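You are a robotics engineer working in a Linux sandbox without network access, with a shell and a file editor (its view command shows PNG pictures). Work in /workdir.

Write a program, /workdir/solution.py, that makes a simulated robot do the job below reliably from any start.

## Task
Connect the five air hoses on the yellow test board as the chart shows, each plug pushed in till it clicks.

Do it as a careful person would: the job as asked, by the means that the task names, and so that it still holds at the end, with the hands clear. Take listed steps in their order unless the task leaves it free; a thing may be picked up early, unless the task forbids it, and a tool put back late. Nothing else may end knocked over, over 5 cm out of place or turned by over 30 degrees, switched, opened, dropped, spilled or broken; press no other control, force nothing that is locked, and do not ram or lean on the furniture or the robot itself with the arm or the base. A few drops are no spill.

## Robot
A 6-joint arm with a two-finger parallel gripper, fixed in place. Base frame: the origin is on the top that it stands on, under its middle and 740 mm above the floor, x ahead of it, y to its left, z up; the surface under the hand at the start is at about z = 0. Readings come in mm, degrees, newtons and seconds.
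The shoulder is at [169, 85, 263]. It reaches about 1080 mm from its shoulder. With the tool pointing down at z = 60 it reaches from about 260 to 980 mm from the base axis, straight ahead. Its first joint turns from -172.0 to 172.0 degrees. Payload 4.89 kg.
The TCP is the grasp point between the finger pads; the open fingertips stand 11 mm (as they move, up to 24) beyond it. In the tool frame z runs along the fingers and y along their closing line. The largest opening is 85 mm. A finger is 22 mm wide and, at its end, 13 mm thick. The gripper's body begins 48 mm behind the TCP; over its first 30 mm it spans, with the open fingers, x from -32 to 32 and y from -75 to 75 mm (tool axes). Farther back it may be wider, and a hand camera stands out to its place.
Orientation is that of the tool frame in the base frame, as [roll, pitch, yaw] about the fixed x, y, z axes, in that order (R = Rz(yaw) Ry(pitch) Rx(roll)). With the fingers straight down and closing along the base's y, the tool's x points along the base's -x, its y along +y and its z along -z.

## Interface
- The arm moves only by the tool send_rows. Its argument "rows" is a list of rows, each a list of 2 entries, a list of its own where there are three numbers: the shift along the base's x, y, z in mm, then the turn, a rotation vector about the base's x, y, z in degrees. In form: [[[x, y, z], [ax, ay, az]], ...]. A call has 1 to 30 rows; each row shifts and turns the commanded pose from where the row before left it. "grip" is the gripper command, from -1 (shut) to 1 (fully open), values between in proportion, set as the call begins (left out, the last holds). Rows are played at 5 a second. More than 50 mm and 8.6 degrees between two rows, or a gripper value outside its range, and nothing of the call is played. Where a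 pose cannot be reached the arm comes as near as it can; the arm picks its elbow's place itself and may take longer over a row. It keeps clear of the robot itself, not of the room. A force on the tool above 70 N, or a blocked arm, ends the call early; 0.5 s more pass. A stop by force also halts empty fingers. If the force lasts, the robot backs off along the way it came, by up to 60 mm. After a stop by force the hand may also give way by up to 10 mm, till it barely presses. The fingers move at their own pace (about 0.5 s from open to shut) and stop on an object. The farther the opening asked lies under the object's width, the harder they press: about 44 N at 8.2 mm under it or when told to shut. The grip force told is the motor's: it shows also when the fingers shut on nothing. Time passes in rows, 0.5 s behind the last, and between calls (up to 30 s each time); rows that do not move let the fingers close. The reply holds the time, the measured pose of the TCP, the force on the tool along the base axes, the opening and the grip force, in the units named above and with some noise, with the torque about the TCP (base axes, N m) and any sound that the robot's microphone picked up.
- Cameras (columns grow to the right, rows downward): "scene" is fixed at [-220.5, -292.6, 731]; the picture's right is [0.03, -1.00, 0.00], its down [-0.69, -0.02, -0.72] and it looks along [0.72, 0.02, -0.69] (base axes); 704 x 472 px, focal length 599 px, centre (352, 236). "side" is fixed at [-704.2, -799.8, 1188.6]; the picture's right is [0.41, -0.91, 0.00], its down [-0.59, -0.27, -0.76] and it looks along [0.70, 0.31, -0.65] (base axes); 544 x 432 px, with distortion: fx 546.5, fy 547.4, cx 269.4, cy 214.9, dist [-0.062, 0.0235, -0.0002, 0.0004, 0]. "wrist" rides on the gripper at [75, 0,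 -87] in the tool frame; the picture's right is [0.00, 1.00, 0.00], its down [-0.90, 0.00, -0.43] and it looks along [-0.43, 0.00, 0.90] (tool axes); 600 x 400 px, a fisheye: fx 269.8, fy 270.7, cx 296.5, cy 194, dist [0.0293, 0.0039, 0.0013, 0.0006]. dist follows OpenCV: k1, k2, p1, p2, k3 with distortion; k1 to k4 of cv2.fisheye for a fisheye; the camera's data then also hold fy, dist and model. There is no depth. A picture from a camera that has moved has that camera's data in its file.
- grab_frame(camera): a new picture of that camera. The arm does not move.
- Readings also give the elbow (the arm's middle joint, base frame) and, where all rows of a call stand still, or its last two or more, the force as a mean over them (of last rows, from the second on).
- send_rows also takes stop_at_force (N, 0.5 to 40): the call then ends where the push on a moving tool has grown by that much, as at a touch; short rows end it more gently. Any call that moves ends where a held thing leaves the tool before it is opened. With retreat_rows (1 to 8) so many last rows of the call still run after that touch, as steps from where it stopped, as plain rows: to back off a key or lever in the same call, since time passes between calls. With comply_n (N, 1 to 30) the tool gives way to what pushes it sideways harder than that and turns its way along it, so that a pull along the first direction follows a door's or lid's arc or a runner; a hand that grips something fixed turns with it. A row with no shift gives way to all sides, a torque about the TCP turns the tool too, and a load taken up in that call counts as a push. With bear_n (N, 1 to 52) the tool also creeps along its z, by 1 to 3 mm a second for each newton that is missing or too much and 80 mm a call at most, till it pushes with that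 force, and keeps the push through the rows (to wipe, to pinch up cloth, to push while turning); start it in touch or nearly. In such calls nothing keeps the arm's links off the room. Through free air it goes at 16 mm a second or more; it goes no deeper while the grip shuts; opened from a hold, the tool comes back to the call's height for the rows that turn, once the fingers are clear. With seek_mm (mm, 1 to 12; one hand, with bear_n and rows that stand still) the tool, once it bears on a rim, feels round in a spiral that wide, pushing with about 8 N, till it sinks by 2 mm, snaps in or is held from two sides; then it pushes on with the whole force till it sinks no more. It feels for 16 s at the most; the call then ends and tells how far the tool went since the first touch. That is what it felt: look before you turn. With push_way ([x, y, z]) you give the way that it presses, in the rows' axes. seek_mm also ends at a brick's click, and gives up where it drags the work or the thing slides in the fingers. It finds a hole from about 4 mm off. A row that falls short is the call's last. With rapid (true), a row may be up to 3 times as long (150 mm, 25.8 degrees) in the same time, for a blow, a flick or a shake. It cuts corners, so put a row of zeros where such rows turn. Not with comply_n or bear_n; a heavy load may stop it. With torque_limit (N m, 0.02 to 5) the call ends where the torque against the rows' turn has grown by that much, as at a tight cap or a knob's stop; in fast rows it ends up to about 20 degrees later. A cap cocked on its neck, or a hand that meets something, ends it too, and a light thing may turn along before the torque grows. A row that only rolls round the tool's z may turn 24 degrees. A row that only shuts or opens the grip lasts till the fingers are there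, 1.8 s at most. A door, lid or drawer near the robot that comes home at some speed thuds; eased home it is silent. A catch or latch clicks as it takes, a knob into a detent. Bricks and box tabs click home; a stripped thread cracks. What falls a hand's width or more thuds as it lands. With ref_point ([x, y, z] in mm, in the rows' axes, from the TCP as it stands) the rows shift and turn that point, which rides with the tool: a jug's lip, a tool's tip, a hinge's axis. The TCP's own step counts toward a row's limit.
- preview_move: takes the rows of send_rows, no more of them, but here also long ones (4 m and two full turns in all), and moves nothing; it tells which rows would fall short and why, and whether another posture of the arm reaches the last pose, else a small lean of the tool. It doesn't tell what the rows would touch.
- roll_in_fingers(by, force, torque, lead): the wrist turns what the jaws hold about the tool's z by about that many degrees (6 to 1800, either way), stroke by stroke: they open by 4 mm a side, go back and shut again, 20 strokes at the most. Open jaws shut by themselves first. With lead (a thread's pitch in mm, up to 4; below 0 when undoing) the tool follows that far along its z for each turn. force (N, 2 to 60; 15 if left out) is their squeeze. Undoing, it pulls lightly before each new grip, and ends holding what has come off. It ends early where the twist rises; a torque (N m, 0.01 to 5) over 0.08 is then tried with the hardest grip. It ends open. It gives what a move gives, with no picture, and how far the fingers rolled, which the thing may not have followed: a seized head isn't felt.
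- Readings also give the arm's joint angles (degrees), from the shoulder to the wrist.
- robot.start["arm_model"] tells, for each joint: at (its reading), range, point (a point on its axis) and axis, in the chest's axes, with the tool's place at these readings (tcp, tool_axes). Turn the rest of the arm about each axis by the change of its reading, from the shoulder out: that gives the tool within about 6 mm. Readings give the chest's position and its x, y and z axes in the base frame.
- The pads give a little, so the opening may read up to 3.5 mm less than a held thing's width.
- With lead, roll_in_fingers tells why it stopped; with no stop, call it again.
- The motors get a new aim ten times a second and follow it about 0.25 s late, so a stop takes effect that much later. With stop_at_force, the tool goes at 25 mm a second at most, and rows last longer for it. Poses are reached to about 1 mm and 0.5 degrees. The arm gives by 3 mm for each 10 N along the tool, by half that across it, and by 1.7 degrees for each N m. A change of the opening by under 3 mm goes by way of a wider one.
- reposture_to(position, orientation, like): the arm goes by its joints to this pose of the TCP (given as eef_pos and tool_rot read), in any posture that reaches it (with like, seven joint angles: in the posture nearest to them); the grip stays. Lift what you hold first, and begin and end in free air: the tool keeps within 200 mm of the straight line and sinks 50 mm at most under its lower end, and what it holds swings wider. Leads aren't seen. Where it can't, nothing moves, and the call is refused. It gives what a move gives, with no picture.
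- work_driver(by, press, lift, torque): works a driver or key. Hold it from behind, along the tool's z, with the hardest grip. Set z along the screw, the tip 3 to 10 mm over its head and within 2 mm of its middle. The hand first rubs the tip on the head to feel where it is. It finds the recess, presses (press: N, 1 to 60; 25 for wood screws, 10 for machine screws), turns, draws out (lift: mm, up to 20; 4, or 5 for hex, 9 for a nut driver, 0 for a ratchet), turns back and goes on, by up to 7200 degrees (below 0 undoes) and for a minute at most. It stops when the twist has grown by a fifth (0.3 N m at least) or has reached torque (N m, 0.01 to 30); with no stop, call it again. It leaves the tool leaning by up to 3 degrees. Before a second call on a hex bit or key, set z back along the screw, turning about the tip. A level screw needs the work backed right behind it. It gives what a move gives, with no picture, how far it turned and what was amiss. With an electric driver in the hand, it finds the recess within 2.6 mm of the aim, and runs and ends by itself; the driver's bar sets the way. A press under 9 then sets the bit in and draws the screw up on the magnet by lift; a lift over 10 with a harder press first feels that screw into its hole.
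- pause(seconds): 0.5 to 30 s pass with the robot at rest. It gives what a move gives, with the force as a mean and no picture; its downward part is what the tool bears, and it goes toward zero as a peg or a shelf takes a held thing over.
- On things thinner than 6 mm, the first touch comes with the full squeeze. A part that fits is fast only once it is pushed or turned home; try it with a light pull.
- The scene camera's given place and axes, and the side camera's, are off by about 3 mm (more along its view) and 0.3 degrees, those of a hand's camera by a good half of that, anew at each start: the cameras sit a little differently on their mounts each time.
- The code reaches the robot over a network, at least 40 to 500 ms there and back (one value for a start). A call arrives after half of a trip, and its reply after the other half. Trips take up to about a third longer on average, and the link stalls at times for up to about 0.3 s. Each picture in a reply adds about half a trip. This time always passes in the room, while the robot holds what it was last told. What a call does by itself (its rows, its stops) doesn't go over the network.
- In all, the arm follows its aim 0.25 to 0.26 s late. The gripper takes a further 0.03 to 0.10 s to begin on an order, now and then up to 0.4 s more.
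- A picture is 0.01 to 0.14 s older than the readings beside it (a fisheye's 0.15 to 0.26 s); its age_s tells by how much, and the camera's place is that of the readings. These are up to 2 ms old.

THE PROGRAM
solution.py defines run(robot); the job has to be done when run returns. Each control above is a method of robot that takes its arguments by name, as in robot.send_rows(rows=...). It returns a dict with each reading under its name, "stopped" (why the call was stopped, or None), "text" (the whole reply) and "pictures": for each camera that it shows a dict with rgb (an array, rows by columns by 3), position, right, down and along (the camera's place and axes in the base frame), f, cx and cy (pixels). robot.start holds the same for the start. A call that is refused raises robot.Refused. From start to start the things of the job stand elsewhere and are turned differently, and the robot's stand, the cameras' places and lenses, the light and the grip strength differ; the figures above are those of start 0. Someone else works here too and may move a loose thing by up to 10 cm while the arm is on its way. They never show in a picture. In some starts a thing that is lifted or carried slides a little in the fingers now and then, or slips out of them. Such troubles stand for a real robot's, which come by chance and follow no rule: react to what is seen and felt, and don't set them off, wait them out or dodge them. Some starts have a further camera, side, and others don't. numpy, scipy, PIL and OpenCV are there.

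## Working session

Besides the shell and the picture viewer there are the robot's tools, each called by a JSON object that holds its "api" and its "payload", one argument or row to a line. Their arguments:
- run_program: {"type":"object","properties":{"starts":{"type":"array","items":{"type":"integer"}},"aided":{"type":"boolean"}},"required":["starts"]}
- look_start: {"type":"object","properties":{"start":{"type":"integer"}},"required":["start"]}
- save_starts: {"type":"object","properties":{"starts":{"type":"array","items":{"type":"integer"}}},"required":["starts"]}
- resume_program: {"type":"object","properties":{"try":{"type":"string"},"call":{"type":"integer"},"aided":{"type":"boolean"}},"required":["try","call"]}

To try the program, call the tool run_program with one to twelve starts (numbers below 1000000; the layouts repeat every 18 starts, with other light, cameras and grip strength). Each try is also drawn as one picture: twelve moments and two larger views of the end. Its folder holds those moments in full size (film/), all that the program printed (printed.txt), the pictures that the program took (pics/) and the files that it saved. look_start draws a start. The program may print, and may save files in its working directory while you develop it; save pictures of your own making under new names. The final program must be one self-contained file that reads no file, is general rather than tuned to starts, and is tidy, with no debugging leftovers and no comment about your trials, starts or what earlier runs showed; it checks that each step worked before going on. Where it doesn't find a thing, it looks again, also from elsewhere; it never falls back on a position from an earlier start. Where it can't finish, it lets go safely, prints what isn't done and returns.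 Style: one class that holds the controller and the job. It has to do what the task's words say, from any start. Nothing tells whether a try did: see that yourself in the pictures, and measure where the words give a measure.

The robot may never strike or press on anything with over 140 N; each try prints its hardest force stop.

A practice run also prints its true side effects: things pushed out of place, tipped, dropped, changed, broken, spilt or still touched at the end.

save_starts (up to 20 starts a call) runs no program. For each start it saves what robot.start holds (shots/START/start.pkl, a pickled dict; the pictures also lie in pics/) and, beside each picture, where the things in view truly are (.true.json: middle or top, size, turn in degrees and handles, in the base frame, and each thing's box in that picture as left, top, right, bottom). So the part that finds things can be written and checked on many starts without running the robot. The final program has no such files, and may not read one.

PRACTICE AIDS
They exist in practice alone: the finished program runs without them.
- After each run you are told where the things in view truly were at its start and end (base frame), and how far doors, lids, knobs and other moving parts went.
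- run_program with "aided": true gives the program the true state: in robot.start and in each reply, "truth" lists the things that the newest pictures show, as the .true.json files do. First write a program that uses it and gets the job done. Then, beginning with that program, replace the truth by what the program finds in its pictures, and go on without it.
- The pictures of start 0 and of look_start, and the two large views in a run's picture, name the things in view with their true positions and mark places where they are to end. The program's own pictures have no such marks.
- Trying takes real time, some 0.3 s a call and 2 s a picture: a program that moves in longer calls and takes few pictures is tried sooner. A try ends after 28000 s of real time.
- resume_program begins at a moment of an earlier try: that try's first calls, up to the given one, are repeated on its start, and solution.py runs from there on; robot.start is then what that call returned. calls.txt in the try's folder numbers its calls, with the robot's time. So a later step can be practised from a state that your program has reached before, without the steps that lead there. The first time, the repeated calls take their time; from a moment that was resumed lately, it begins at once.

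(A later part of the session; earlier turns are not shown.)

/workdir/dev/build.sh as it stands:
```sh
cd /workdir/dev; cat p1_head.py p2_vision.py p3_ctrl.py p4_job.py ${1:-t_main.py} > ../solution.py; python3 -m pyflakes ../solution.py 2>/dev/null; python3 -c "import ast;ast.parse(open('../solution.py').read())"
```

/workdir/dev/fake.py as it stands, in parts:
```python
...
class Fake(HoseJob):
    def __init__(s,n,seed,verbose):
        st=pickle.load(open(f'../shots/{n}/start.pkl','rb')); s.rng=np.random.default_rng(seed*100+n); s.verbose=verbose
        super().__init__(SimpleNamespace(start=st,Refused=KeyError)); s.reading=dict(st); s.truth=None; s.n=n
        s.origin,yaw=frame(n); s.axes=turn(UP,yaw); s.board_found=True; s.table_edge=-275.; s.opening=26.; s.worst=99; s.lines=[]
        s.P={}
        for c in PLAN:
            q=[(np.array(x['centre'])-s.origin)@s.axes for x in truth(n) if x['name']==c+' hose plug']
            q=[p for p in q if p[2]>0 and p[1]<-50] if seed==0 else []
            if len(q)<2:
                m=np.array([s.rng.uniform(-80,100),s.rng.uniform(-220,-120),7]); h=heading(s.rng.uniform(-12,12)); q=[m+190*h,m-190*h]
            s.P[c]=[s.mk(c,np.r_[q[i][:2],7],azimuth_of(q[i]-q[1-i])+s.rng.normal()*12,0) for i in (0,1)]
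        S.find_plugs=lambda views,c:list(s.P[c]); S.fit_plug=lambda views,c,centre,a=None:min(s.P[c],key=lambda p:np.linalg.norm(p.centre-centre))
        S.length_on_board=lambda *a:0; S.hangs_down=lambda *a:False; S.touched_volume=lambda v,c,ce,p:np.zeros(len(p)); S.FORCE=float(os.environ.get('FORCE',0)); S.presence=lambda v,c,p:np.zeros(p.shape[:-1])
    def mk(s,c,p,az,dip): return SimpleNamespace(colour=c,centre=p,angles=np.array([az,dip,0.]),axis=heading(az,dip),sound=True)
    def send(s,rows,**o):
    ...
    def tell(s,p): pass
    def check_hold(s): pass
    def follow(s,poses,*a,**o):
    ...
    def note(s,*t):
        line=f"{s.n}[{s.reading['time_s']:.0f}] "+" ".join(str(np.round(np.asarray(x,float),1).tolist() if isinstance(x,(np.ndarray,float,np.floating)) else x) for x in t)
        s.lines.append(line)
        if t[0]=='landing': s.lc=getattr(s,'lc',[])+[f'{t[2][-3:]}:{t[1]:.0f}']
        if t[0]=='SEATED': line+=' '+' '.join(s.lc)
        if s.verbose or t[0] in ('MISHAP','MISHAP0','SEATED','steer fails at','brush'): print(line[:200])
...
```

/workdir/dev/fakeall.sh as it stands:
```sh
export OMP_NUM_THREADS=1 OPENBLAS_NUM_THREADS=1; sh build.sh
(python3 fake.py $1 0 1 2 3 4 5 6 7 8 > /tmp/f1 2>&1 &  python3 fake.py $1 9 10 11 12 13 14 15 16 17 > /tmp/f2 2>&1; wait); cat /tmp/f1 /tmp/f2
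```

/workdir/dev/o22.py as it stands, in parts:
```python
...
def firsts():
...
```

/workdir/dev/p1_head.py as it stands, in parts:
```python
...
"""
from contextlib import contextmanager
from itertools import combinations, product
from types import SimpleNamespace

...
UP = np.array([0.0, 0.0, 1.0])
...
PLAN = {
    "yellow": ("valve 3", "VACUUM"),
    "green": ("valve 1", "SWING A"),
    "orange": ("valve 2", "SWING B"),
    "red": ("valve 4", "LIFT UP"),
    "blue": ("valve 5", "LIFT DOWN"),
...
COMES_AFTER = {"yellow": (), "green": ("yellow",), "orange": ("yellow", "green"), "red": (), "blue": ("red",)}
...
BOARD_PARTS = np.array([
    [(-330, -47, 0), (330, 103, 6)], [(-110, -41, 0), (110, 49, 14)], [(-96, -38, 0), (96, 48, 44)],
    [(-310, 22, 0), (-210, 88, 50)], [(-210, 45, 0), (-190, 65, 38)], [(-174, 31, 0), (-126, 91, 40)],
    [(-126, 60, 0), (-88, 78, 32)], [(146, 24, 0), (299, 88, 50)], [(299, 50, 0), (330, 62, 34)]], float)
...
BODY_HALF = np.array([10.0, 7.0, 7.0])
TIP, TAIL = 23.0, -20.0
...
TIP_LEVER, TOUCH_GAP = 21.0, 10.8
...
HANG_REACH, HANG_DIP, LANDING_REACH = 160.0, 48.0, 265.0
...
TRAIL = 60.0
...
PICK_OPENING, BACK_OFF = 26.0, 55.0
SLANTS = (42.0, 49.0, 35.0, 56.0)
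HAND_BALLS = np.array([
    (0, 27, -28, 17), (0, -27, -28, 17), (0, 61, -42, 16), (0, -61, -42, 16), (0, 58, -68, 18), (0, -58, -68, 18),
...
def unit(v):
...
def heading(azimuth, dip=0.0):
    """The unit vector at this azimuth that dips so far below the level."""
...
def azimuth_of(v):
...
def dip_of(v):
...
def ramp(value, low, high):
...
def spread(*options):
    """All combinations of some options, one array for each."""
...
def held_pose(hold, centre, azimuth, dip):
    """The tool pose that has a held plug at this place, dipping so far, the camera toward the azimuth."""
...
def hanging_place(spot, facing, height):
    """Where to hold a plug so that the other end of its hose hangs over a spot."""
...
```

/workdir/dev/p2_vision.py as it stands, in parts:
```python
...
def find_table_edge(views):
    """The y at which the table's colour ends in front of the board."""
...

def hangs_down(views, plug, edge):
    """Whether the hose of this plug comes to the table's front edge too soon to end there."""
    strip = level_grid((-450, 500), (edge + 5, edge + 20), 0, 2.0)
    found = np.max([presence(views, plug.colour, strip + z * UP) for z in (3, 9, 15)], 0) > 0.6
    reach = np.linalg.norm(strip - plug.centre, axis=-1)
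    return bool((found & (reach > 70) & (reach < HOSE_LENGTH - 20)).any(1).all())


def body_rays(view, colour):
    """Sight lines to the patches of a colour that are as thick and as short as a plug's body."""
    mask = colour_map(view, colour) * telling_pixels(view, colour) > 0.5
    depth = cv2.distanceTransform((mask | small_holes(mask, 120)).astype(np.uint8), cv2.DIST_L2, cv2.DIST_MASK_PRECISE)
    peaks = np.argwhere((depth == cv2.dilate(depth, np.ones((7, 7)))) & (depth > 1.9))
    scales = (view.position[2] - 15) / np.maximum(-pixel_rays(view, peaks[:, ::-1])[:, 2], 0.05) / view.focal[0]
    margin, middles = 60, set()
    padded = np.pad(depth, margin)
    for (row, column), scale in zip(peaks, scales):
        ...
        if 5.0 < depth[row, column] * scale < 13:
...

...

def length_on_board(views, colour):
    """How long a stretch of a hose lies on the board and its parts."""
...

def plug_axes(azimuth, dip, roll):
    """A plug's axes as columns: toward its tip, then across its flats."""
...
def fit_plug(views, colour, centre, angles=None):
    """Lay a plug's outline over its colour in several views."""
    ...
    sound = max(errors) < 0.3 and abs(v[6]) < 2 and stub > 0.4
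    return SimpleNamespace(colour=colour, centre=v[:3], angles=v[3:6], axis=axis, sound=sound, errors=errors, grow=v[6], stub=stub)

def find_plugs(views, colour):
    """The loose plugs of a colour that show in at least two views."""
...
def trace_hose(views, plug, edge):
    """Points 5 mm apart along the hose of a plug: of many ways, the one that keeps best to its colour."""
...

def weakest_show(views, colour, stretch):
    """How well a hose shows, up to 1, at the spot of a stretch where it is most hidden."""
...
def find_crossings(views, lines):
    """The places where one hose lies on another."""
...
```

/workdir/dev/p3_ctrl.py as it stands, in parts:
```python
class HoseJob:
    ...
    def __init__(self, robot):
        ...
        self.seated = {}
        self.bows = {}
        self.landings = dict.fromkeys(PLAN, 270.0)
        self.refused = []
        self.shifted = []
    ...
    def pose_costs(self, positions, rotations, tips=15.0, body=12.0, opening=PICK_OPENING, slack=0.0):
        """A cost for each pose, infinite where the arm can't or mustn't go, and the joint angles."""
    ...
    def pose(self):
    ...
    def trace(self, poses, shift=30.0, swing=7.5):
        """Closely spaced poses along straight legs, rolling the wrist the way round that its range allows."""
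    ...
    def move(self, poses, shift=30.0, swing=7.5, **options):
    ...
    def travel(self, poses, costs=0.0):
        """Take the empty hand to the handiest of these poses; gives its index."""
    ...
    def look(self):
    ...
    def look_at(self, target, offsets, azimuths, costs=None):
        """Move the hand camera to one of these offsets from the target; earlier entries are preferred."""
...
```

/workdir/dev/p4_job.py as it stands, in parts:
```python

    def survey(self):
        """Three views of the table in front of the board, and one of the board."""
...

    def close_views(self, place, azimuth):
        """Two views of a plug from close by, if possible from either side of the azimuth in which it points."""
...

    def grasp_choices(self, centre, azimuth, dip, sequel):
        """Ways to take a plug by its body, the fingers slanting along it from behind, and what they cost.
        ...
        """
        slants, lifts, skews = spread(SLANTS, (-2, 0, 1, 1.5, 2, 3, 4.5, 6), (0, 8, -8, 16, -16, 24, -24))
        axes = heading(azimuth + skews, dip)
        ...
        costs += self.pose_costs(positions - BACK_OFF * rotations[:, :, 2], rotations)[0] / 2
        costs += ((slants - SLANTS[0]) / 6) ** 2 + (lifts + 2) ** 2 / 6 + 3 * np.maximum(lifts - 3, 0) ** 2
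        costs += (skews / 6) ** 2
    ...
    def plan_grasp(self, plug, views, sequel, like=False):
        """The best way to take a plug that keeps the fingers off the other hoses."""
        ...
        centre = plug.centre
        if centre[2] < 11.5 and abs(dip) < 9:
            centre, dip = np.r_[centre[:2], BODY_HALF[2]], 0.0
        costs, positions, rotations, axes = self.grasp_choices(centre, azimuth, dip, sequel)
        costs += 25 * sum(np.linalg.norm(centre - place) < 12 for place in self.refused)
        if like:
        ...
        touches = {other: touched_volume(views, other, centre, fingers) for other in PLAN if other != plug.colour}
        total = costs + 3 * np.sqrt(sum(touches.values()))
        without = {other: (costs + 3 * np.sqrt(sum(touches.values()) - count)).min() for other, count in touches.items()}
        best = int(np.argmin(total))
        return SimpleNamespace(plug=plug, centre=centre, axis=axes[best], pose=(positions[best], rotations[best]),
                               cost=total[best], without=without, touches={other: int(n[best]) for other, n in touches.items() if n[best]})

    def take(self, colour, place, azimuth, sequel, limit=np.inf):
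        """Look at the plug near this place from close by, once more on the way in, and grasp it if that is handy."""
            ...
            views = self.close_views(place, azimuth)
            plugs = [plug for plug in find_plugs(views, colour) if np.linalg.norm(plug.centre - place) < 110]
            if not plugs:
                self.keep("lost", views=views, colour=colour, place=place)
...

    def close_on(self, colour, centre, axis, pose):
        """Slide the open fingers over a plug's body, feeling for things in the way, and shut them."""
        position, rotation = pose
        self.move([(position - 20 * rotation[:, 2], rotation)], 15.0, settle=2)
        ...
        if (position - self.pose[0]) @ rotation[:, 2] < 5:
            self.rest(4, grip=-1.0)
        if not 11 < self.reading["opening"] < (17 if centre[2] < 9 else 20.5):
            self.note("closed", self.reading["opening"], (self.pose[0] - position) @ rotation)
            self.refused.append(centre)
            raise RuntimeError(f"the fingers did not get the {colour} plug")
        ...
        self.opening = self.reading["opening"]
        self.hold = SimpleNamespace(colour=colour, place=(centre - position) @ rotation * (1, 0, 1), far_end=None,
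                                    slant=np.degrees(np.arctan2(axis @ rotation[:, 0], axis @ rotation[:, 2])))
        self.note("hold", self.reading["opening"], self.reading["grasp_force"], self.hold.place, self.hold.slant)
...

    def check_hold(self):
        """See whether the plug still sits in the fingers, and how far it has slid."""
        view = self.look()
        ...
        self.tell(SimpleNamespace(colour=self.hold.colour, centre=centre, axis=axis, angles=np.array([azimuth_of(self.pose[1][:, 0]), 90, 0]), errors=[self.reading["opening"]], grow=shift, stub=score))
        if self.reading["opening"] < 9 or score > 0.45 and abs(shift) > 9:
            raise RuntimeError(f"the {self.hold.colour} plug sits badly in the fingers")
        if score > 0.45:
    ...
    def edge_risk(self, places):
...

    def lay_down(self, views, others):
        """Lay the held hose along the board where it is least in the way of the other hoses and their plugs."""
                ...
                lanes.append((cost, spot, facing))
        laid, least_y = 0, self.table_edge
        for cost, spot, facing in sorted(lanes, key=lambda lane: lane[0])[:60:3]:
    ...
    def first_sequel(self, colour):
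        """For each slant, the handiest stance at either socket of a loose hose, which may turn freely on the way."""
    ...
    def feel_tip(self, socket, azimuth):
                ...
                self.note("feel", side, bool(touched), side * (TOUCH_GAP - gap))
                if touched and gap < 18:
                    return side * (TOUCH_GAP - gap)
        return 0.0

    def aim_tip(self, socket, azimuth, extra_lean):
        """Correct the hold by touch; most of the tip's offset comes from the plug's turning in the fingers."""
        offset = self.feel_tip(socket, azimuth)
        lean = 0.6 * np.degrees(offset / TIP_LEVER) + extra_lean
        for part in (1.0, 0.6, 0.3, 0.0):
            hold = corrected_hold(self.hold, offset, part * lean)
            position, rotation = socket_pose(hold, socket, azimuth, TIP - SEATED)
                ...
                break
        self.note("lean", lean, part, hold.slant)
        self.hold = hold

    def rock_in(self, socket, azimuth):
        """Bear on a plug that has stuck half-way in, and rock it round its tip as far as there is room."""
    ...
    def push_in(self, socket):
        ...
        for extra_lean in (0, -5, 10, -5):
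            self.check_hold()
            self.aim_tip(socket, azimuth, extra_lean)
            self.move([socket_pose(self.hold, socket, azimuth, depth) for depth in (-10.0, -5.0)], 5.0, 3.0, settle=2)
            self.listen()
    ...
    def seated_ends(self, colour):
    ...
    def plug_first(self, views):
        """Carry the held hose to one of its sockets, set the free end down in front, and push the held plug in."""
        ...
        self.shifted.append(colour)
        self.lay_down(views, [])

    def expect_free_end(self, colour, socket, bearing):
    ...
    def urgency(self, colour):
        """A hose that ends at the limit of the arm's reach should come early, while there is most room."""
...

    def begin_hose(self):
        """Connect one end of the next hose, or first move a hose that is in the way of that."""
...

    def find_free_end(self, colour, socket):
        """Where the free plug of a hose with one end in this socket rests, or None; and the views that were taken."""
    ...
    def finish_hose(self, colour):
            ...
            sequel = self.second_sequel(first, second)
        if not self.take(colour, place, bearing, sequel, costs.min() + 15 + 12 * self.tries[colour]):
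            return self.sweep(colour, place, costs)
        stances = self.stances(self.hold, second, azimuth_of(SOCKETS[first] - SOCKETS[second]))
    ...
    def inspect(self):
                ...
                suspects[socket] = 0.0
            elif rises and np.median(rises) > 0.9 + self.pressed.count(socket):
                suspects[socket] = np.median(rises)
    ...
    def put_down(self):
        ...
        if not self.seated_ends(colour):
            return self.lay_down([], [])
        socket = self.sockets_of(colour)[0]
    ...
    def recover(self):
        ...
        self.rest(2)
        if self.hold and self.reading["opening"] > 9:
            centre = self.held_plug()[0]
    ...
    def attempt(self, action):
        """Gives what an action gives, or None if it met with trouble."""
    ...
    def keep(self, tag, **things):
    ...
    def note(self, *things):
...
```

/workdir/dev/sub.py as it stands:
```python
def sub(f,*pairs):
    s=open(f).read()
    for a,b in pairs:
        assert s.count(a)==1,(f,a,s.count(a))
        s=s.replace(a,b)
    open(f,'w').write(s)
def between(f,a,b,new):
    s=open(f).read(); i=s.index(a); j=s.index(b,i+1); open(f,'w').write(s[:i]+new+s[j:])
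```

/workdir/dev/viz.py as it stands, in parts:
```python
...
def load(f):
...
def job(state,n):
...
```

```bash
cd /workdir/dev; cat > e3.py <<'E'
from sub import *
sub('p1_head.py',('from contextlib import contextmanager\n','from contextlib import contextmanager\nfrom functools import cache\n'),
 ('SLANTS = (42.0, 49.0, 35.0, 56.0)\n','SLANTS, PINCH_SLANTS = (42.0, 49.0, 35.0, 56.0), (80.0, 90.0, 68.0)\n'))
between('p2_vision.py','def hangs_down','def body_rays','')
between('p2_vision.py','def length_on_board','def plug_axes','')
sub('p2_vision.py',('axis=axis, sound=sound, errors','axis=axis, sound=sound, bare=False, errors'),
('def weakest_show','''def find_hose(views, colour, edge):
    """The plugs of a loose hose that show, each told where the other end lies, and the line of that hose."""
    traces = [(*trace_hose(views, plug, edge), plug) for plug in find_plugs(views, colour)]
    traces = sorted((trace for trace in traces if trace[1] > 0.08), key=lambda trace: -trace[1])[:2]
    plugs = [plug for _, _, plug in traces]
    for (line, _, plug), other in zip(traces, plugs[::-1]):
        plug.far_end = line[-1] if other is plug else other.centre
    return plugs, traces[0][0] if traces else None


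def bare_stretches(colour, line):
    """Places near either end at which a hose itself may be pinched, told like plugs."""
    return [SimpleNamespace(colour=colour, centre=way[i] - 3 * UP, angles=(azimuth_of(axis), dip_of(axis)), bare=True,
                            far_end=way[-1])
            for way in (line, line[::-1]) for i in (5, 10, 15, 20) for axis in [way[i - 2] - way[i + 2]]]


def drag_harm(line, place, far_end, edge):
    """How ill it is to draw a hose out from under this line, which slides along that hose toward its far end."""
    i = np.linalg.norm(line - place, axis=1).argmin()
    side = unit(np.cross(line[min(i + 4, len(line) - 1)] - line[max(i - 4, 0)], UP))
    shift = ((far_end - place) @ side) * side
    over_edge = np.clip(edge + 35 - line[:, 1].min() - shift[1], 0, max(-2 * shift[1], 0))
    onto_board = np.clip(line[:, 1].max() + shift[1] - BOARD_PARTS[0, 0, 1], 0, max(shift[1], 0))
    return 3 + np.linalg.norm(shift) / 5 + over_edge + onto_board / 2


def weakest_show'''))
sub('p3_ctrl.py',('        self.bows = {}\n','        self.bows = {}\n        self.lines = {}\n'))
between('p4_job.py','    def survey','    def close_views','''    def survey(self, wide=False):
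        """Views of the table in front of the board, and of the board; if wide, from places farther apart."""
        if wide:
            stations = [((-240, -150, 0), -55), ((-120, 30, 30), -70), ((130, 30, 30), -70), ((290, -140, 0), -55)]
        else:
            stations = [((-140, -130, 0), -55), ((10, -115, 0), 30), ((0, 10, 30), -70), ((150, -130, 0), -55)]
        sides = np.r_[np.roll((0, -60, 60), self.setbacks), -120, 120]
        views = []
        for target, back in stations[::1 if self.pose[0][0] < 0 else -1]:
            self.look_at(target, [(side, back, height) for side in sides for height in (340, 385)], (270, 250, 290))
            views.append(self.look())
        if self.table_edge is None:
            self.table_edge = find_table_edge(views)
        self.keep("wide" if wide else "survey", views=views)
        return views

''')
sub('p4_job.py',
('def grasp_choices(self, centre, azimuth, dip, sequel):','def grasp_choices(self, centre, azimuth, dip, sequel, slants=SLANTS):'),
('skews = spread(SLANTS, (-2,','skews = spread(slants, (-2,'),
('costs += ((slants - SLANTS[0]) / 6) ** 2','costs += ((slants - slants[0]) / 6) ** 2'),
('''        if centre[2] < 11.5 and abs(dip) < 9:
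            centre, dip = np.r_[centre[:2], BODY_HALF[2]], 0.0
        costs, positions, rotations, axes = self.grasp_choices(centre, azimuth, dip, sequel)
''','''        if centre[2] < (3 if plug.bare else 11.5) and abs(dip) < 9:
            centre, dip = np.r_[centre[:2], 2.5 if plug.bare else BODY_HALF[2]], 0.0
        costs, positions, rotations, axes = self.grasp_choices(centre, azimuth, dip, sequel,
                                                               PINCH_SLANTS if plug.bare else SLANTS)
'''),
('''        total = costs + 3 * np.sqrt(sum(touches.values()))
        without = {other: (costs + 3 * np.sqrt(sum(touches.values()) - count)).min() for other, count in touches.items()}
        best = int(np.argmin(total))
        return SimpleNamespace(plug=plug, centre=centre, axis=axes[best], pose=(positions[best], rotations[best]),
                               cost=total[best], without=without, touches={other: int(n[best]) for other, n in touches.items() if n[best]})
''','''
        def costs_without(moved):
            return costs + 3 * np.sqrt(sum(count for other, count in touches.items() if other not in moved))

        best = int(np.argmin(costs_without(())))
        return SimpleNamespace(plug=plug, centre=centre, axis=axes[best], pose=(positions[best], rotations[best]),
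                               cost=costs_without(())[best], costs_without=costs_without, touches={other: int(n[best]) for other, n in touches.items() if n[best]})
'''),
('''            plugs = [plug for plug in find_plugs(views, colour) if np.linalg.norm(plug.centre - place) < 110]
''','''            plugs = [plug for plug in find_plugs(views, colour) or [fit_plug(views, colour, place)]
                     if plug and plug.sound and np.linalg.norm(plug.centre - place) < 110]
'''),
('''    def close_on(self, colour, centre, axis, pose):
        """Slide the open fingers over a plug's body, feeling for things in the way, and shut them."""
''','''    def pinch(self, grasp):
        """Take a hose by a bare stretch, as neither of its plugs can be had."""
        position, rotation = grasp.pose
        self.travel([(position - BACK_OFF * rotation[:, 2], rotation)])
        self.close_on(grasp.plug.colour, grasp.centre, grasp.axis, grasp.pose, bare=True)

    def close_on(self, colour, centre, axis, pose, bare=False):
        """Slide the open fingers over a plug's body or a bare hose, feeling for things in the way, and shut them."""
'''),
('''            self.rest(4, grip=-1.0)
        if not 11 < self.reading["opening"] < (17 if centre[2] < 9 else 20.5):
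''','''            self.rest(4, grip=-1.0)
        least, most = (2.5, 9) if bare else (9, 17 if centre[2] < 9 else 20.5)
        if not least < self.reading["opening"] < most:
'''),
('''place=(centre - position) @ rotation * (1, 0, 1), far_end=None,
''','''place=(centre - position) @ rotation * (1, 0, 1), far_end=None, least=least,
'''),
('''        if self.reading["opening"] < 9 or score > 0.45 and abs(shift) > 9:
''','''        if self.reading["opening"] < self.hold.least or (abs(shift) > 9 if score > 0.45 else score < least_score):
'''),
('''    def check_hold(self):
        """See whether''','''    def check_hold(self, least_score):
        """See whether'''),
('''        if self.hold and self.reading["opening"] > 9:''','''        if self.hold and self.reading["opening"] > self.hold.least:'''),
('''            self.check_hold()
''','''            self.check_hold(0.2 if extra_lean else -1.0)
'''),
('''                if touched and gap < 18:
                    return side * (TOUCH_GAP - gap)
''','''                return np.clip(side * (TOUCH_GAP - gap), -11, 11)
'''),
('''        self.note("lean", lean, part, hold.slant)
        self.hold = hold
''','''        self.note("lean", lean, part, hold.slant)
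        self.hold = hold
        return abs(offset) < 7
'''),
('''from the plug's turning in the fingers."""
''','''from the plug's turning in the fingers.

        Tells whether the tip was about where it was thought to be.
        """
'''),
('''            self.aim_tip(socket, azimuth, extra_lean)
''','''            if not self.aim_tip(socket, azimuth, extra_lean) and not self.aim_tip(socket, azimuth, 0):
                raise RuntimeError(f"the {self.hold.colour} plug has turned in the fingers")
'''),
('''np.median(rises) > 0.9 + self''','''np.median(rises) > 1.3 + self'''),
('''        if not self.take(colour, place, bearing, sequel, costs.min() + 15 + 12 * self.tries[colour]):
''','''        limit = costs.min() + 15 + 12 * self.tries[colour] if self.tries[colour] < 4 else np.inf
        if not self.take(colour, place, bearing, sequel, limit):
'''),
('''        self.lay_down(views, [])
''','''        self.lay_down()
'''),
('''return self.lay_down([], [])''','''return self.lay_down()'''),
)
between('p4_job.py','    def lay_down','        laid, least_y','''    def clutter_cost(self, lane):
        """How ill the held hose would lie in a lane: on other hoses and their plugs, above all those that come first."""
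        cost = 0.0
        for colour, line in self.lines.items():
            gaps = cdist(lane[:, :2], line[:, :2])
            near = ramp(35 - gaps.min(1), 0, 25)
            cover = 5 * near.mean() + 3 * near.max() + np.maximum(50 - gaps[:, [0, -1]].min(0), 0).sum() / 7
            cost += cover * (1 + (colour in COMES_AFTER[self.hold.colour])) + 6 * near[-6:].mean()
        return cost

    def lay_down(self):
        """Lay the held hose along the board where it is least in the way of the other hoses."""
        lanes = []
        for x, y, facing in product(range(-140, 261, 50), np.arange(-95.0, self.table_edge + 115, -12.0),
                                    (180, 170, 190, 20)):
            lane = np.array([x, y, 4.0]) + np.linspace(-185, 185, 75)[:, None] * heading(facing)
            spot, end = lane[0] - TRAIL * heading(facing), lane[-1]
            if min(spot[1] - 60, end[1]) < self.table_edge + 60 or max(spot[1], end[1]) > -80 or end[0] > 300:
                continue
            poses = held_pose(self.hold, np.array([hanging_place(spot, facing, 300.0), end + 16 * UP]), facing,
                              np.array([HANG_DIP, 0.0]))
            cost = self.pose_costs(*poses, tips=2.0)[0].sum() + self.edge_risk(end) - spot[1] / 40
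            if cost < np.inf:
                lanes.append((cost + self.clutter_cost(lane), spot, facing))
''')
between('p4_job.py','    def begin_hose','    def find_free_end','''    def choose_move(self, grasps, crossings):
        """Think through the order of the loose hoses. Gives the first grasp, and whether that hose only goes aside."""
        edge = self.table_edge
        slipping = {colour for colour, line in self.lines.items() if (line[:, 1] < edge - 10).sum() > 6}
        across = {colour for colour, line in self.lines.items() if (line[:, 1] > BOARD_PARTS[0, 0, 1] + 22).sum() > 11}
        harms = [[(c.upper, drag_harm(self.lines[c.upper], c.place, grasp.plug.far_end, edge)) for c in crossings
                  if c.lower == grasp.plug.colour] for grasp in grasps]

        def after_grasp(colour, aside, moved, waiting):
            moved |= {colour}
            if aside:
                return 25 + 25 * self.shifted.count(colour) + 60 * bool(slipping - moved) + rest(moved, waiting)
            if waiting & set(COMES_AFTER[colour]):
                return np.inf
            return 60 * bool((slipping | across) - moved) - self.urgency(colour) + 0.85 * rest(moved, waiting - {colour})

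        def moves(moved, waiting):
            for grasp, harm in zip(grasps, harms):
                if grasp.plug.colour not in moved:
                    cost = grasp.costs_without(moved).min() + sum(part for upper, part in harm if upper not in moved)
                    for aside in (True,) if grasp.plug.bare else (False, True):
                        yield cost + 30 * grasp.plug.bare + after_grasp(grasp.plug.colour, aside, moved, waiting), grasp, aside

        @cache
        def rest(moved, waiting):
            blind = [(8 if colour in moved else 150) + after_grasp(colour, False, moved, waiting) for colour in waiting]
            return min(blind + [move[0] for move in moves(moved, waiting)], default=0.0)

        awaited = frozenset(colour for colour in PLAN if not self.seated_ends(colour) and self.unseen[colour] < 6)
        cost, grasp, aside = min(moves(frozenset(), awaited), key=lambda move: move[0], default=(np.inf, None, False))
        self.note("moves", slipping or "", across or "", *[f"{g.plug.colour[0]}{'~' * g.plug.bare}{g.centre[0]:.0f}{'a' * a}={c:.0f}" for c, g, a in sorted(moves(frozenset(), awaited), key=lambda move: move[0])[:6]], *[f"{c.upper[0]}>{c.lower[0]}" for c in crossings])
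        if cost == np.inf:
            raise RuntimeError("no hose can be taken")
        return grasp, aside

    def find_loose_hoses(self):
        """Look for the loose hoses, also from elsewhere if one doesn't show. Gives their plugs and the views."""
        loose = [colour for colour in PLAN if not self.seated_ends(colour)]
        views = self.survey()
        hoses = {colour: find_hose(views, colour, self.table_edge) for colour in loose}
        missing = [colour for colour in loose if not hoses[colour][0]]
        if missing:
            self.note("MISHAP0", "missing", missing)
            views += self.attempt(lambda: self.survey(wide=True)) or []
            hoses.update({colour: find_hose(views, colour, self.table_edge) for colour in missing})
        self.lines = {colour: line for colour, (plugs, line) in hoses.items() if plugs}
        for colour in loose:
            self.unseen[colour] = 0 if colour in self.lines else self.unseen[colour] + 1
        return [plug for plugs, _ in hoses.values() for plug in plugs], views

    def begin_hose(self):
        """Connect one end of the next hose, or first move a hose that is in the way of that."""
        plugs, views = self.find_loose_hoses()
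        grasps = [self.plan_grasp(plug, views, {}) for plug in plugs]
        for colour, line in self.lines.items():
            if all(grasp.cost > 40 for grasp in grasps if grasp.plug.colour == colour):
                grasps += [self.plan_grasp(stretch, views, {}) for stretch in bare_stretches(colour, line)]
        self.note("grasps", *[f"{g.plug.colour}{g.centre.round().astype(int).tolist()}={g.cost:.0f}{''.join(c[0] for c in g.touches)}" for g in grasps if not g.plug.bare])
        grasp, aside = self.choose_move(grasps, find_crossings(views, self.lines))
        plug, colour = grasp.plug, grasp.plug.colour
        self.note("CHOSE", colour, "aside" if aside else "", "bare" if plug.bare else "")
        del self.lines[colour]
        if plug.bare:
            self.pinch(grasp)
        elif not self.take(colour, plug.centre, plug.angles[0], {} if aside else self.first_sequel(colour)):
            self.refused.append(plug.centre)
            raise RuntimeError(f"the {colour} plug could not be made out or reached")
        self.hold.far_end = plug.far_end
        if aside:
            self.shifted.append(colour)
            self.lay_down()
        else:
            self.plug_first(views)

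''')
E
python3 e3.py; sh build.sh; cat > o32.py <<'E'
from o22 import *
import time
def plan(f):
    T,s=load(f); n=int(f.split('start')[1].split('/')[0]); j=job(s,n); j.table_edge=-275.; j.unseen=dict.fromkeys(PLAN,0)
    j.note=lambda *t: print('   ',*t)
    j.survey=lambda wide=False: list(T.views) if not wide else []
    def stop(*a,**k): raise StopIteration
    j.take=j.pinch=stop
    t=time.time(); print(f[14:],j.shifted)
    try: j.begin_hose()
    except StopIteration: pass
    except RuntimeError as e: print(e)
    print('    t',round(time.time()-t,1))
if __name__=='__main__':
    F=firsts() if sys.argv[1].isdigit() else {}
    for a in sys.argv[1:]: plan(F[int(a)] if a.isdigit() else a)
E
export OMP_NUM_THREADS=1; (python3 o32.py 0 1 2 3 4 5 6 7 8 > /tmp/f1 2>&1 & python3 o32.py 9 10 11 12 13 14 15 16 17 > /tmp/f2 2>&1; wait); cat /tmp/f1 /tmp/f2 | grep -v "^    t" | cut -c1-330
```

```text
020_start0/k0035_survey.pkl []
    grasps yellow[92, -180, 7]=38b yellow[-287, -191, 7]=2 green[-223, -32, 17]=3 green[143, -117, 7]=8 orange[-129, -227, 7]=14b orange[249, -203, 7]=2 red[-147, -166, 7]=37y red[212, -65, 7]=45 blue[176, -196, 7]=30o blue[-202, -199, 7]=30y
    moves   y-287=8 o249a=38 y-287a=39 r-147=43 y92=44 o-129a=50 r>g
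    CHOSE yellow  
020_start1/k0034_survey.pkl []
    grasps yellow[181, -155, 7]=3 yellow[-198, -159, 7]=2 green[146, -122, 7]=46r green[-233, -108, 7]=2 orange[-112, -234, 7]=2 orange[267, -226, 7]=2 red[214, -103, 7]=3 red[-161, -58, 7]=47 blue[133, -195, 7]=2 blue[-242, -230, 7]=2
    moves   y-198=8 r214=8 y181=9 b133a=38 b-242a=38 o-112a=38
    CHOSE yellow  
017_start2/k0037_survey.pkl []
    grasps yellow[70, -178, 7]=9 yellow[-288, -57, 7]=46 green[-74, -127, 16]=38yor orange[212, -98, 7]=35b red[-184, -204, 7]=2 red[150, -56, 7]=49 blue[-96, -55, 15]=inf blue[267, -144, 7]=6
    moves  {'green'} g-74a=118 o212a=178 r-184a=183 b267a=185 r-184=202 y70=233 y>o r>y g>r g>b r>o o>b b>r
    CHOSE green aside 
016_start3/k0035_survey.pkl []
    grasps yellow[-145, -158, 7]=2 yellow[231, -186, 7]=4 green[181, -77, 16]=15y green[-195, -115, 7]=2 orange[-127, -249, 7]=40b orange[252, -245, 7]=2 red[-98, -57, 7]=inf red[281, -75, 7]=30yb blue[-88, -192, 7]=2 blue[279, -107, 7]=23r
    moves   y-145=23 y231=25 r281=36 o252a=55 g-195a=55 y-145a=56 y>b
    CHOSE yellow  
018_start4/k0035_survey.pkl []
    grasps yellow[-237, -126, 7]=2 yellow[141, -103, 19]=25r green[148, -166, 7]=31or green[-221, -80, 7]=2 orange[-73, -255, 7]=55b orange[296, -165, 7]=3 red[169, -154, 7]=30g blue[-223, -180, 7]=2
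    moves  {'red'} g-221a=-24 r169=-9 g148a=5 b-223a=8 r169a=24 y-237a=32 g>y b>o
    CHOSE green aside 
019_start5/k0038_survey.pkl []
    grasps yellow[-267, -118, 7]=2 yellow[111, -142, 7]=37gb green[-164, -106, 7]=30y green[215, -114, 7]=4 orange[-116, -218, 7]=2 orange[257, -157, 7]=2 red[-103, -56, 7]=inf red[278, -58, 7]=48 blue[-205, -196, 7]=2 blue[168, -140, 7]=29g
    moves   y-267=37 r278=55 b-205a=67 o-116a=69 o257a=69 g215a=70
    CHOSE yellow  
020_start6/k0036_survey.pkl []
    grasps yellow[-308, -138, 7]=2 yellow[72, -157, 7]=16b green[109, -271, 7]=40b green[-209, -84, 7]=2 orange[-196, -234, 7]=2 orange[183, -241, 7]=2 red[-128, -80, 7]=56g red[249, -118, 7]=5 blue[189, -169, 7]=2 blue[-188, -198, 7]=2
    moves   r249=21 y-308=22 g-209a=40 r249a=54 y-308a=55 r-128=72 g>y g>o g>b
    CHOSE red  
019_start7/k0043_survey.pkl []
    grasps yellow[147, -138, 7]=2 yellow[-232, -141, 7]=2 green[244, -129, 7]=10 green[-127, -58, 14]=71r orange[-102, -232, 7]=17b orange[273, -182, 7]=2 red[161, -83, 7]=39g red[-218, -85, 7]=3 blue[77, -244, 7]=3 blue[-297, -202, 7]=2
    moves   y147=15 y-232=15 r-218=37 b-297a=45 b77a=46 g244a=47 g>r b>o
    CHOSE yellow  
021_start8/k0038_survey.pkl []
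    grasps yellow[-251, -245, 7]=17b green[149, -163, 7]=18o green[-224, -104, 7]=2 orange[-93, -256, 7]=51b orange[276, -174, 7]=2 red[-145, -27, 20]=10 red[226, -106, 7]=6 blue[120, -211, 7]=38o blue[-258, -190, 7]=2
    moves   r226=15 r-145=18 g-224a=42 b-258a=44 r226a=48 y-251=49 g>y b>y b>o
    CHOSE red  
021_start9/k0034_survey.pkl []
    grasps yellow[127, -159, 7]=25r yellow[-240, -243, 7]=8b green[-195, -34, 16]=14b green[170, -130, 8]=52r orange[-283, -177, 7]=2 orange[89, -248, 7]=16rb red[153, -109, 11]=9 blue[104, -66, 7]=infy blue[-274, -60, 7]=47
    moves {'red'}  r153=71 r153a=104 y-240=134 o-283a=137 o89a=151 y-240a=167 o>y r>g g>b
    CHOSE red  
014_start10/k0031_survey.pkl []
    grasps yellow[-209, -90, 7]=26g yellow[171, -101, 7]=36r green[-265, -64, 7]=52y green[115, -58, 7]=infr orange[-106, -126, 7]=39r orange[267, -171, 7]=3 red[-106, -104, 7]=72yo red[271, -64, 7]=50y blue[165, -210, 7]=29o blue[-214, -235, 7]=2
    moves   r271=4 r-106=26 o267a=33 r~-62a=34 b-214a=36 r271a=37 r>y
    CHOSE red  
020_start11/k0032_survey.pkl []
    grasps yellow[-108, -165, 7]=2 yellow[269, -117, 7]=4 green[-241, -106, 7]=2 green[138, -111, 7]=31y orange[-184, -246, 7]=24b orange[195, -244, 7]=3 red[-135, -66, 7]=inf red[245, -61, 7]=48 blue[181, -209, 7]=17o blue[-197, -207, 7]=2
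    moves   r245=-28 y-108=-23 y269=-21 g-241a=2 y-108a=3 o195a=3
    CHOSE red  
021_start12/k0032_survey.pkl []
    grasps yellow[139, -151, 7]=31g yellow[-225, -233, 7]=2 green[211, -132, 7]=5 green[-168, -125, 7]=3 orange[241, -231, 7]=6 orange[-138, -249, 7]=58yb red[-142, -90, 7]=10 red[237, -69, 7]=20 blue[215, -219, 7]=26o blue[-161, -184, 7]=2
    moves   r-142=-43 r237=-33 y-225=-16 g-168a=-12 b-161a=-11 g211a=-10 b>y
    CHOSE red  
021_start13/k0034_survey.pkl []
    grasps yellow[61, -157, 7]=2 yellow[-317, -119, 7]=2 green[-214, -106, 7]=35y green[162, -56, 7]=47 orange[-136, -247, 7]=33b orange[242, -223, 7]=2 red[-111, -108, 7]=39g red[268, -111, 7]=4 blue[186, -178, 7]=2 blue[-191, -212, 7]=2
    moves   y61=9 y-317=9 r268=9 b186a=39 b-191a=39 o242a=39
    CHOSE yellow  
021_start14/k0039_survey.pkl []
    grasps yellow[75, -233, 7]=3 green[-320, -72, 7]=20y orange[-117, -215, 7]=2 orange[256, -147, 7]=2 red[114, -65, 7]=64 red[-240, -201, 7]=2 blue[-316, -155, 7]=2
    moves  {'green', 'yellow'} g-320a=90 r-240a=90 r-240=110 r114a=152 r114=173 b-316a=188 g>y y>o r>y y>b b>o r>b
    CHOSE green aside 
021_start15/k0042_survey.pkl []
    grasps yellow[68, -57, 7]=inf yellow[-300, -151, 7]=10g green[62, -106, 7]=10 green[-317, -118, 7]=9 orange[-108, -173, 7]=2 orange[271, -184, 7]=2 red[50, -162, 7]=39o blue[136, -215, 7]=17o blue[-243, -233, 7]=2
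    moves  {'red'} g-317a=78 o-108a=78 o271a=78 g62a=79 b-243a=109 b136a=124 g>y r>y g>r
    CHOSE green aside 
021_start16/k0036_survey.pkl []
    grasps yellow[89, -185, 17]=32ob green[-149, -124, 7]=23yo green[228, -165, 7]=8 orange[-108, -267, 7]=67b orange[241, -119, 7]=2 red[-248, -104, 7]=13y red[129, -64, 7]=inf blue[-139, -169, 7]=2 blue[237, -217, 7]=6
    moves   r-248=-6 g228a=4 y89=13 g-149a=19 r-248a=27 y89a=40 g>y r>y g>o o>b
    CHOSE red  
021_start17/k0034_survey.pkl []
    grasps yellow[78, -260, 7]=54ob yellow[-256, -83, 7]=34g green[67, -139, 7]=33b green[-304, -64, 7]=55y orange[114, -232, 7]=2 orange[-265, -252, 7]=45b red[-236, -188, 7]=2 red[120, -62, 7]=inf blue[-169, -202, 7]=2 blue[203, -124, 7]=2
    moves   g67a=69 r-236=79 g-304a=91 r-236a=112 y78=144 o-265a=154 y>o r>y y>b g>r
    CHOSE green aside 
```

```bash
cd /workdir/dev; python3 - <<'E'
from sub import *
sub('fake.py',("s.worst=99; s.lines=[]","s.worst=99; s.loglines=[]"),("s.lines.append(line)","s.loglines.append(line)"),
("S.length_on_board=lambda *a:0; S.hangs_down=lambda *a:False; ","S.find_hose=s.fh; S.find_crossings=lambda v,l:[SimpleNamespace(upper=a,lower=b,place=l[a][30]) for a,b in combinations(l,2) if s.rng.random()<.2]; "),
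("    def mk(s,c,p,az,dip): return SimpleNamespace(colour=c,","""    def fh(s,v,c,e):
        P=s.P[c]
        if len(P)<2: return [],None
        P[0].far_end=P[1].centre; P[1].far_end=P[0].centre
        L=np.linspace(P[0].centre+TAIL*P[0].axis,P[1].centre+TAIL*P[1].axis,69); L[:,2]=3.2
        return list(P),L
    def mk(s,c,p,az,dip): return SimpleNamespace(bare=False,colour=c,"""),
("def check_hold(s): pass","def check_hold(s,a): pass"))
E
time sh fakeall.sh 3 | cut -c1-170
```

```text
0[606] SEATED 10 True setbacks 0 e 3:9 e 1:46 e 2:92 e 4:7 e 5:63
1[619] SEATED 10 True setbacks 0 e 3:9 e 1:47 e 2:92 e 4:7 e 5:75
2[619] SEATED 10 True setbacks 0 e 3:12 e 1:53 e 2:67 e 4:8 e 5:80
3[605] SEATED 10 True setbacks 0 e 3:10 e 1:47 e 2:64 e 4:8 e 5:80
4[574] SEATED 10 True setbacks 0 e 4:5 e 3:4 e 5:43 e 1:21 e 2:52
5[624] SEATED 10 True setbacks 0 e 3:10 e 1:48 e 2:64 e 4:8 e 5:80
6[580] MISHAP0 sweep blue 352.0 327.0 -13.5 1.0 48.0 80.0 0.0
6[660] SEATED 10 True setbacks 0 e 3:9 e 4:8 e 1:46 e 2:64 e 5:80
7[594] SEATED 10 True setbacks 0 e 3:9 e 1:46 e 2:64 e 4:8 e 5:80
8[219] MISHAP BAD 4.5 1.1 0.3
8[223] MISHAP BAD 4.5 1.1 0.0
8[585] SEATED 10 True setbacks 0 e 3:11 e 1:51 e 2:66 e 4:8 e 5:80
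9[612] SEATED 10 True setbacks 0 e 3:9 e 1:47 e 2:92 e 4:8 e 5:75
10[71] MISHAP0 sweep red 341.2 303.0 -11.5 1.0 48.0 40.0 20.0
Setback: the orange hose can't be swept to a better spot
10[555] MISHAP RuntimeError("the orange hose can't be swept to a better spot")
Setback: the orange hose can't be swept to a better spot
10[572] MISHAP RuntimeError("the orange hose can't be swept to a better spot")
10[579] MISHAP0 replug orange
10[693] SEATED 10 True setbacks 2 e 4:25 e 5:59 e 3:8 e 1:22 G B:64 e 2:66
11[421] MISHAP0 sweep green 352.0 327.0 -6.7 1.0 34.0 280.0 -20.0
11[611] SEATED 10 True setbacks 0 e 4:17 e 5:57 e 3:6 e 1:21 e 2:63
12[597] SEATED 10 True setbacks 0 e 4:5 e 5:43 e 3:5 e 1:21 e 2:53
13[593] SEATED 10 True setbacks 0 e 3:10 e 1:49 e 2:65 e 4:8 e 5:80
14[247] MISHAP BAD 4.7 1.6 0.3
14[251] MISHAP BAD 4.7 1.6 0.0
14[645] SEATED 10 True setbacks 0 e 3:12 e 1:51 e 2:65 e 4:8 e 5:80
15[619] SEATED 10 True setbacks 0 e 3:9 e 1:48 e 2:65 e 4:8 e 5:79
16[75] MISHAP0 sweep red 342.3 303.0 -11.5 1.0 48.0 20.0 20.0
16[607] SEATED 10 True setbacks 0 e 4:27 e 5:58 e 3:6 e 1:21 e 2:63
17[624] SEATED 10 True setbacks 0 e 3:11 e 1:50 e 2:66 e 4:8 e 5:80
real	9m22.739s
user	18m13.648s
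sys	0m10.225s
```

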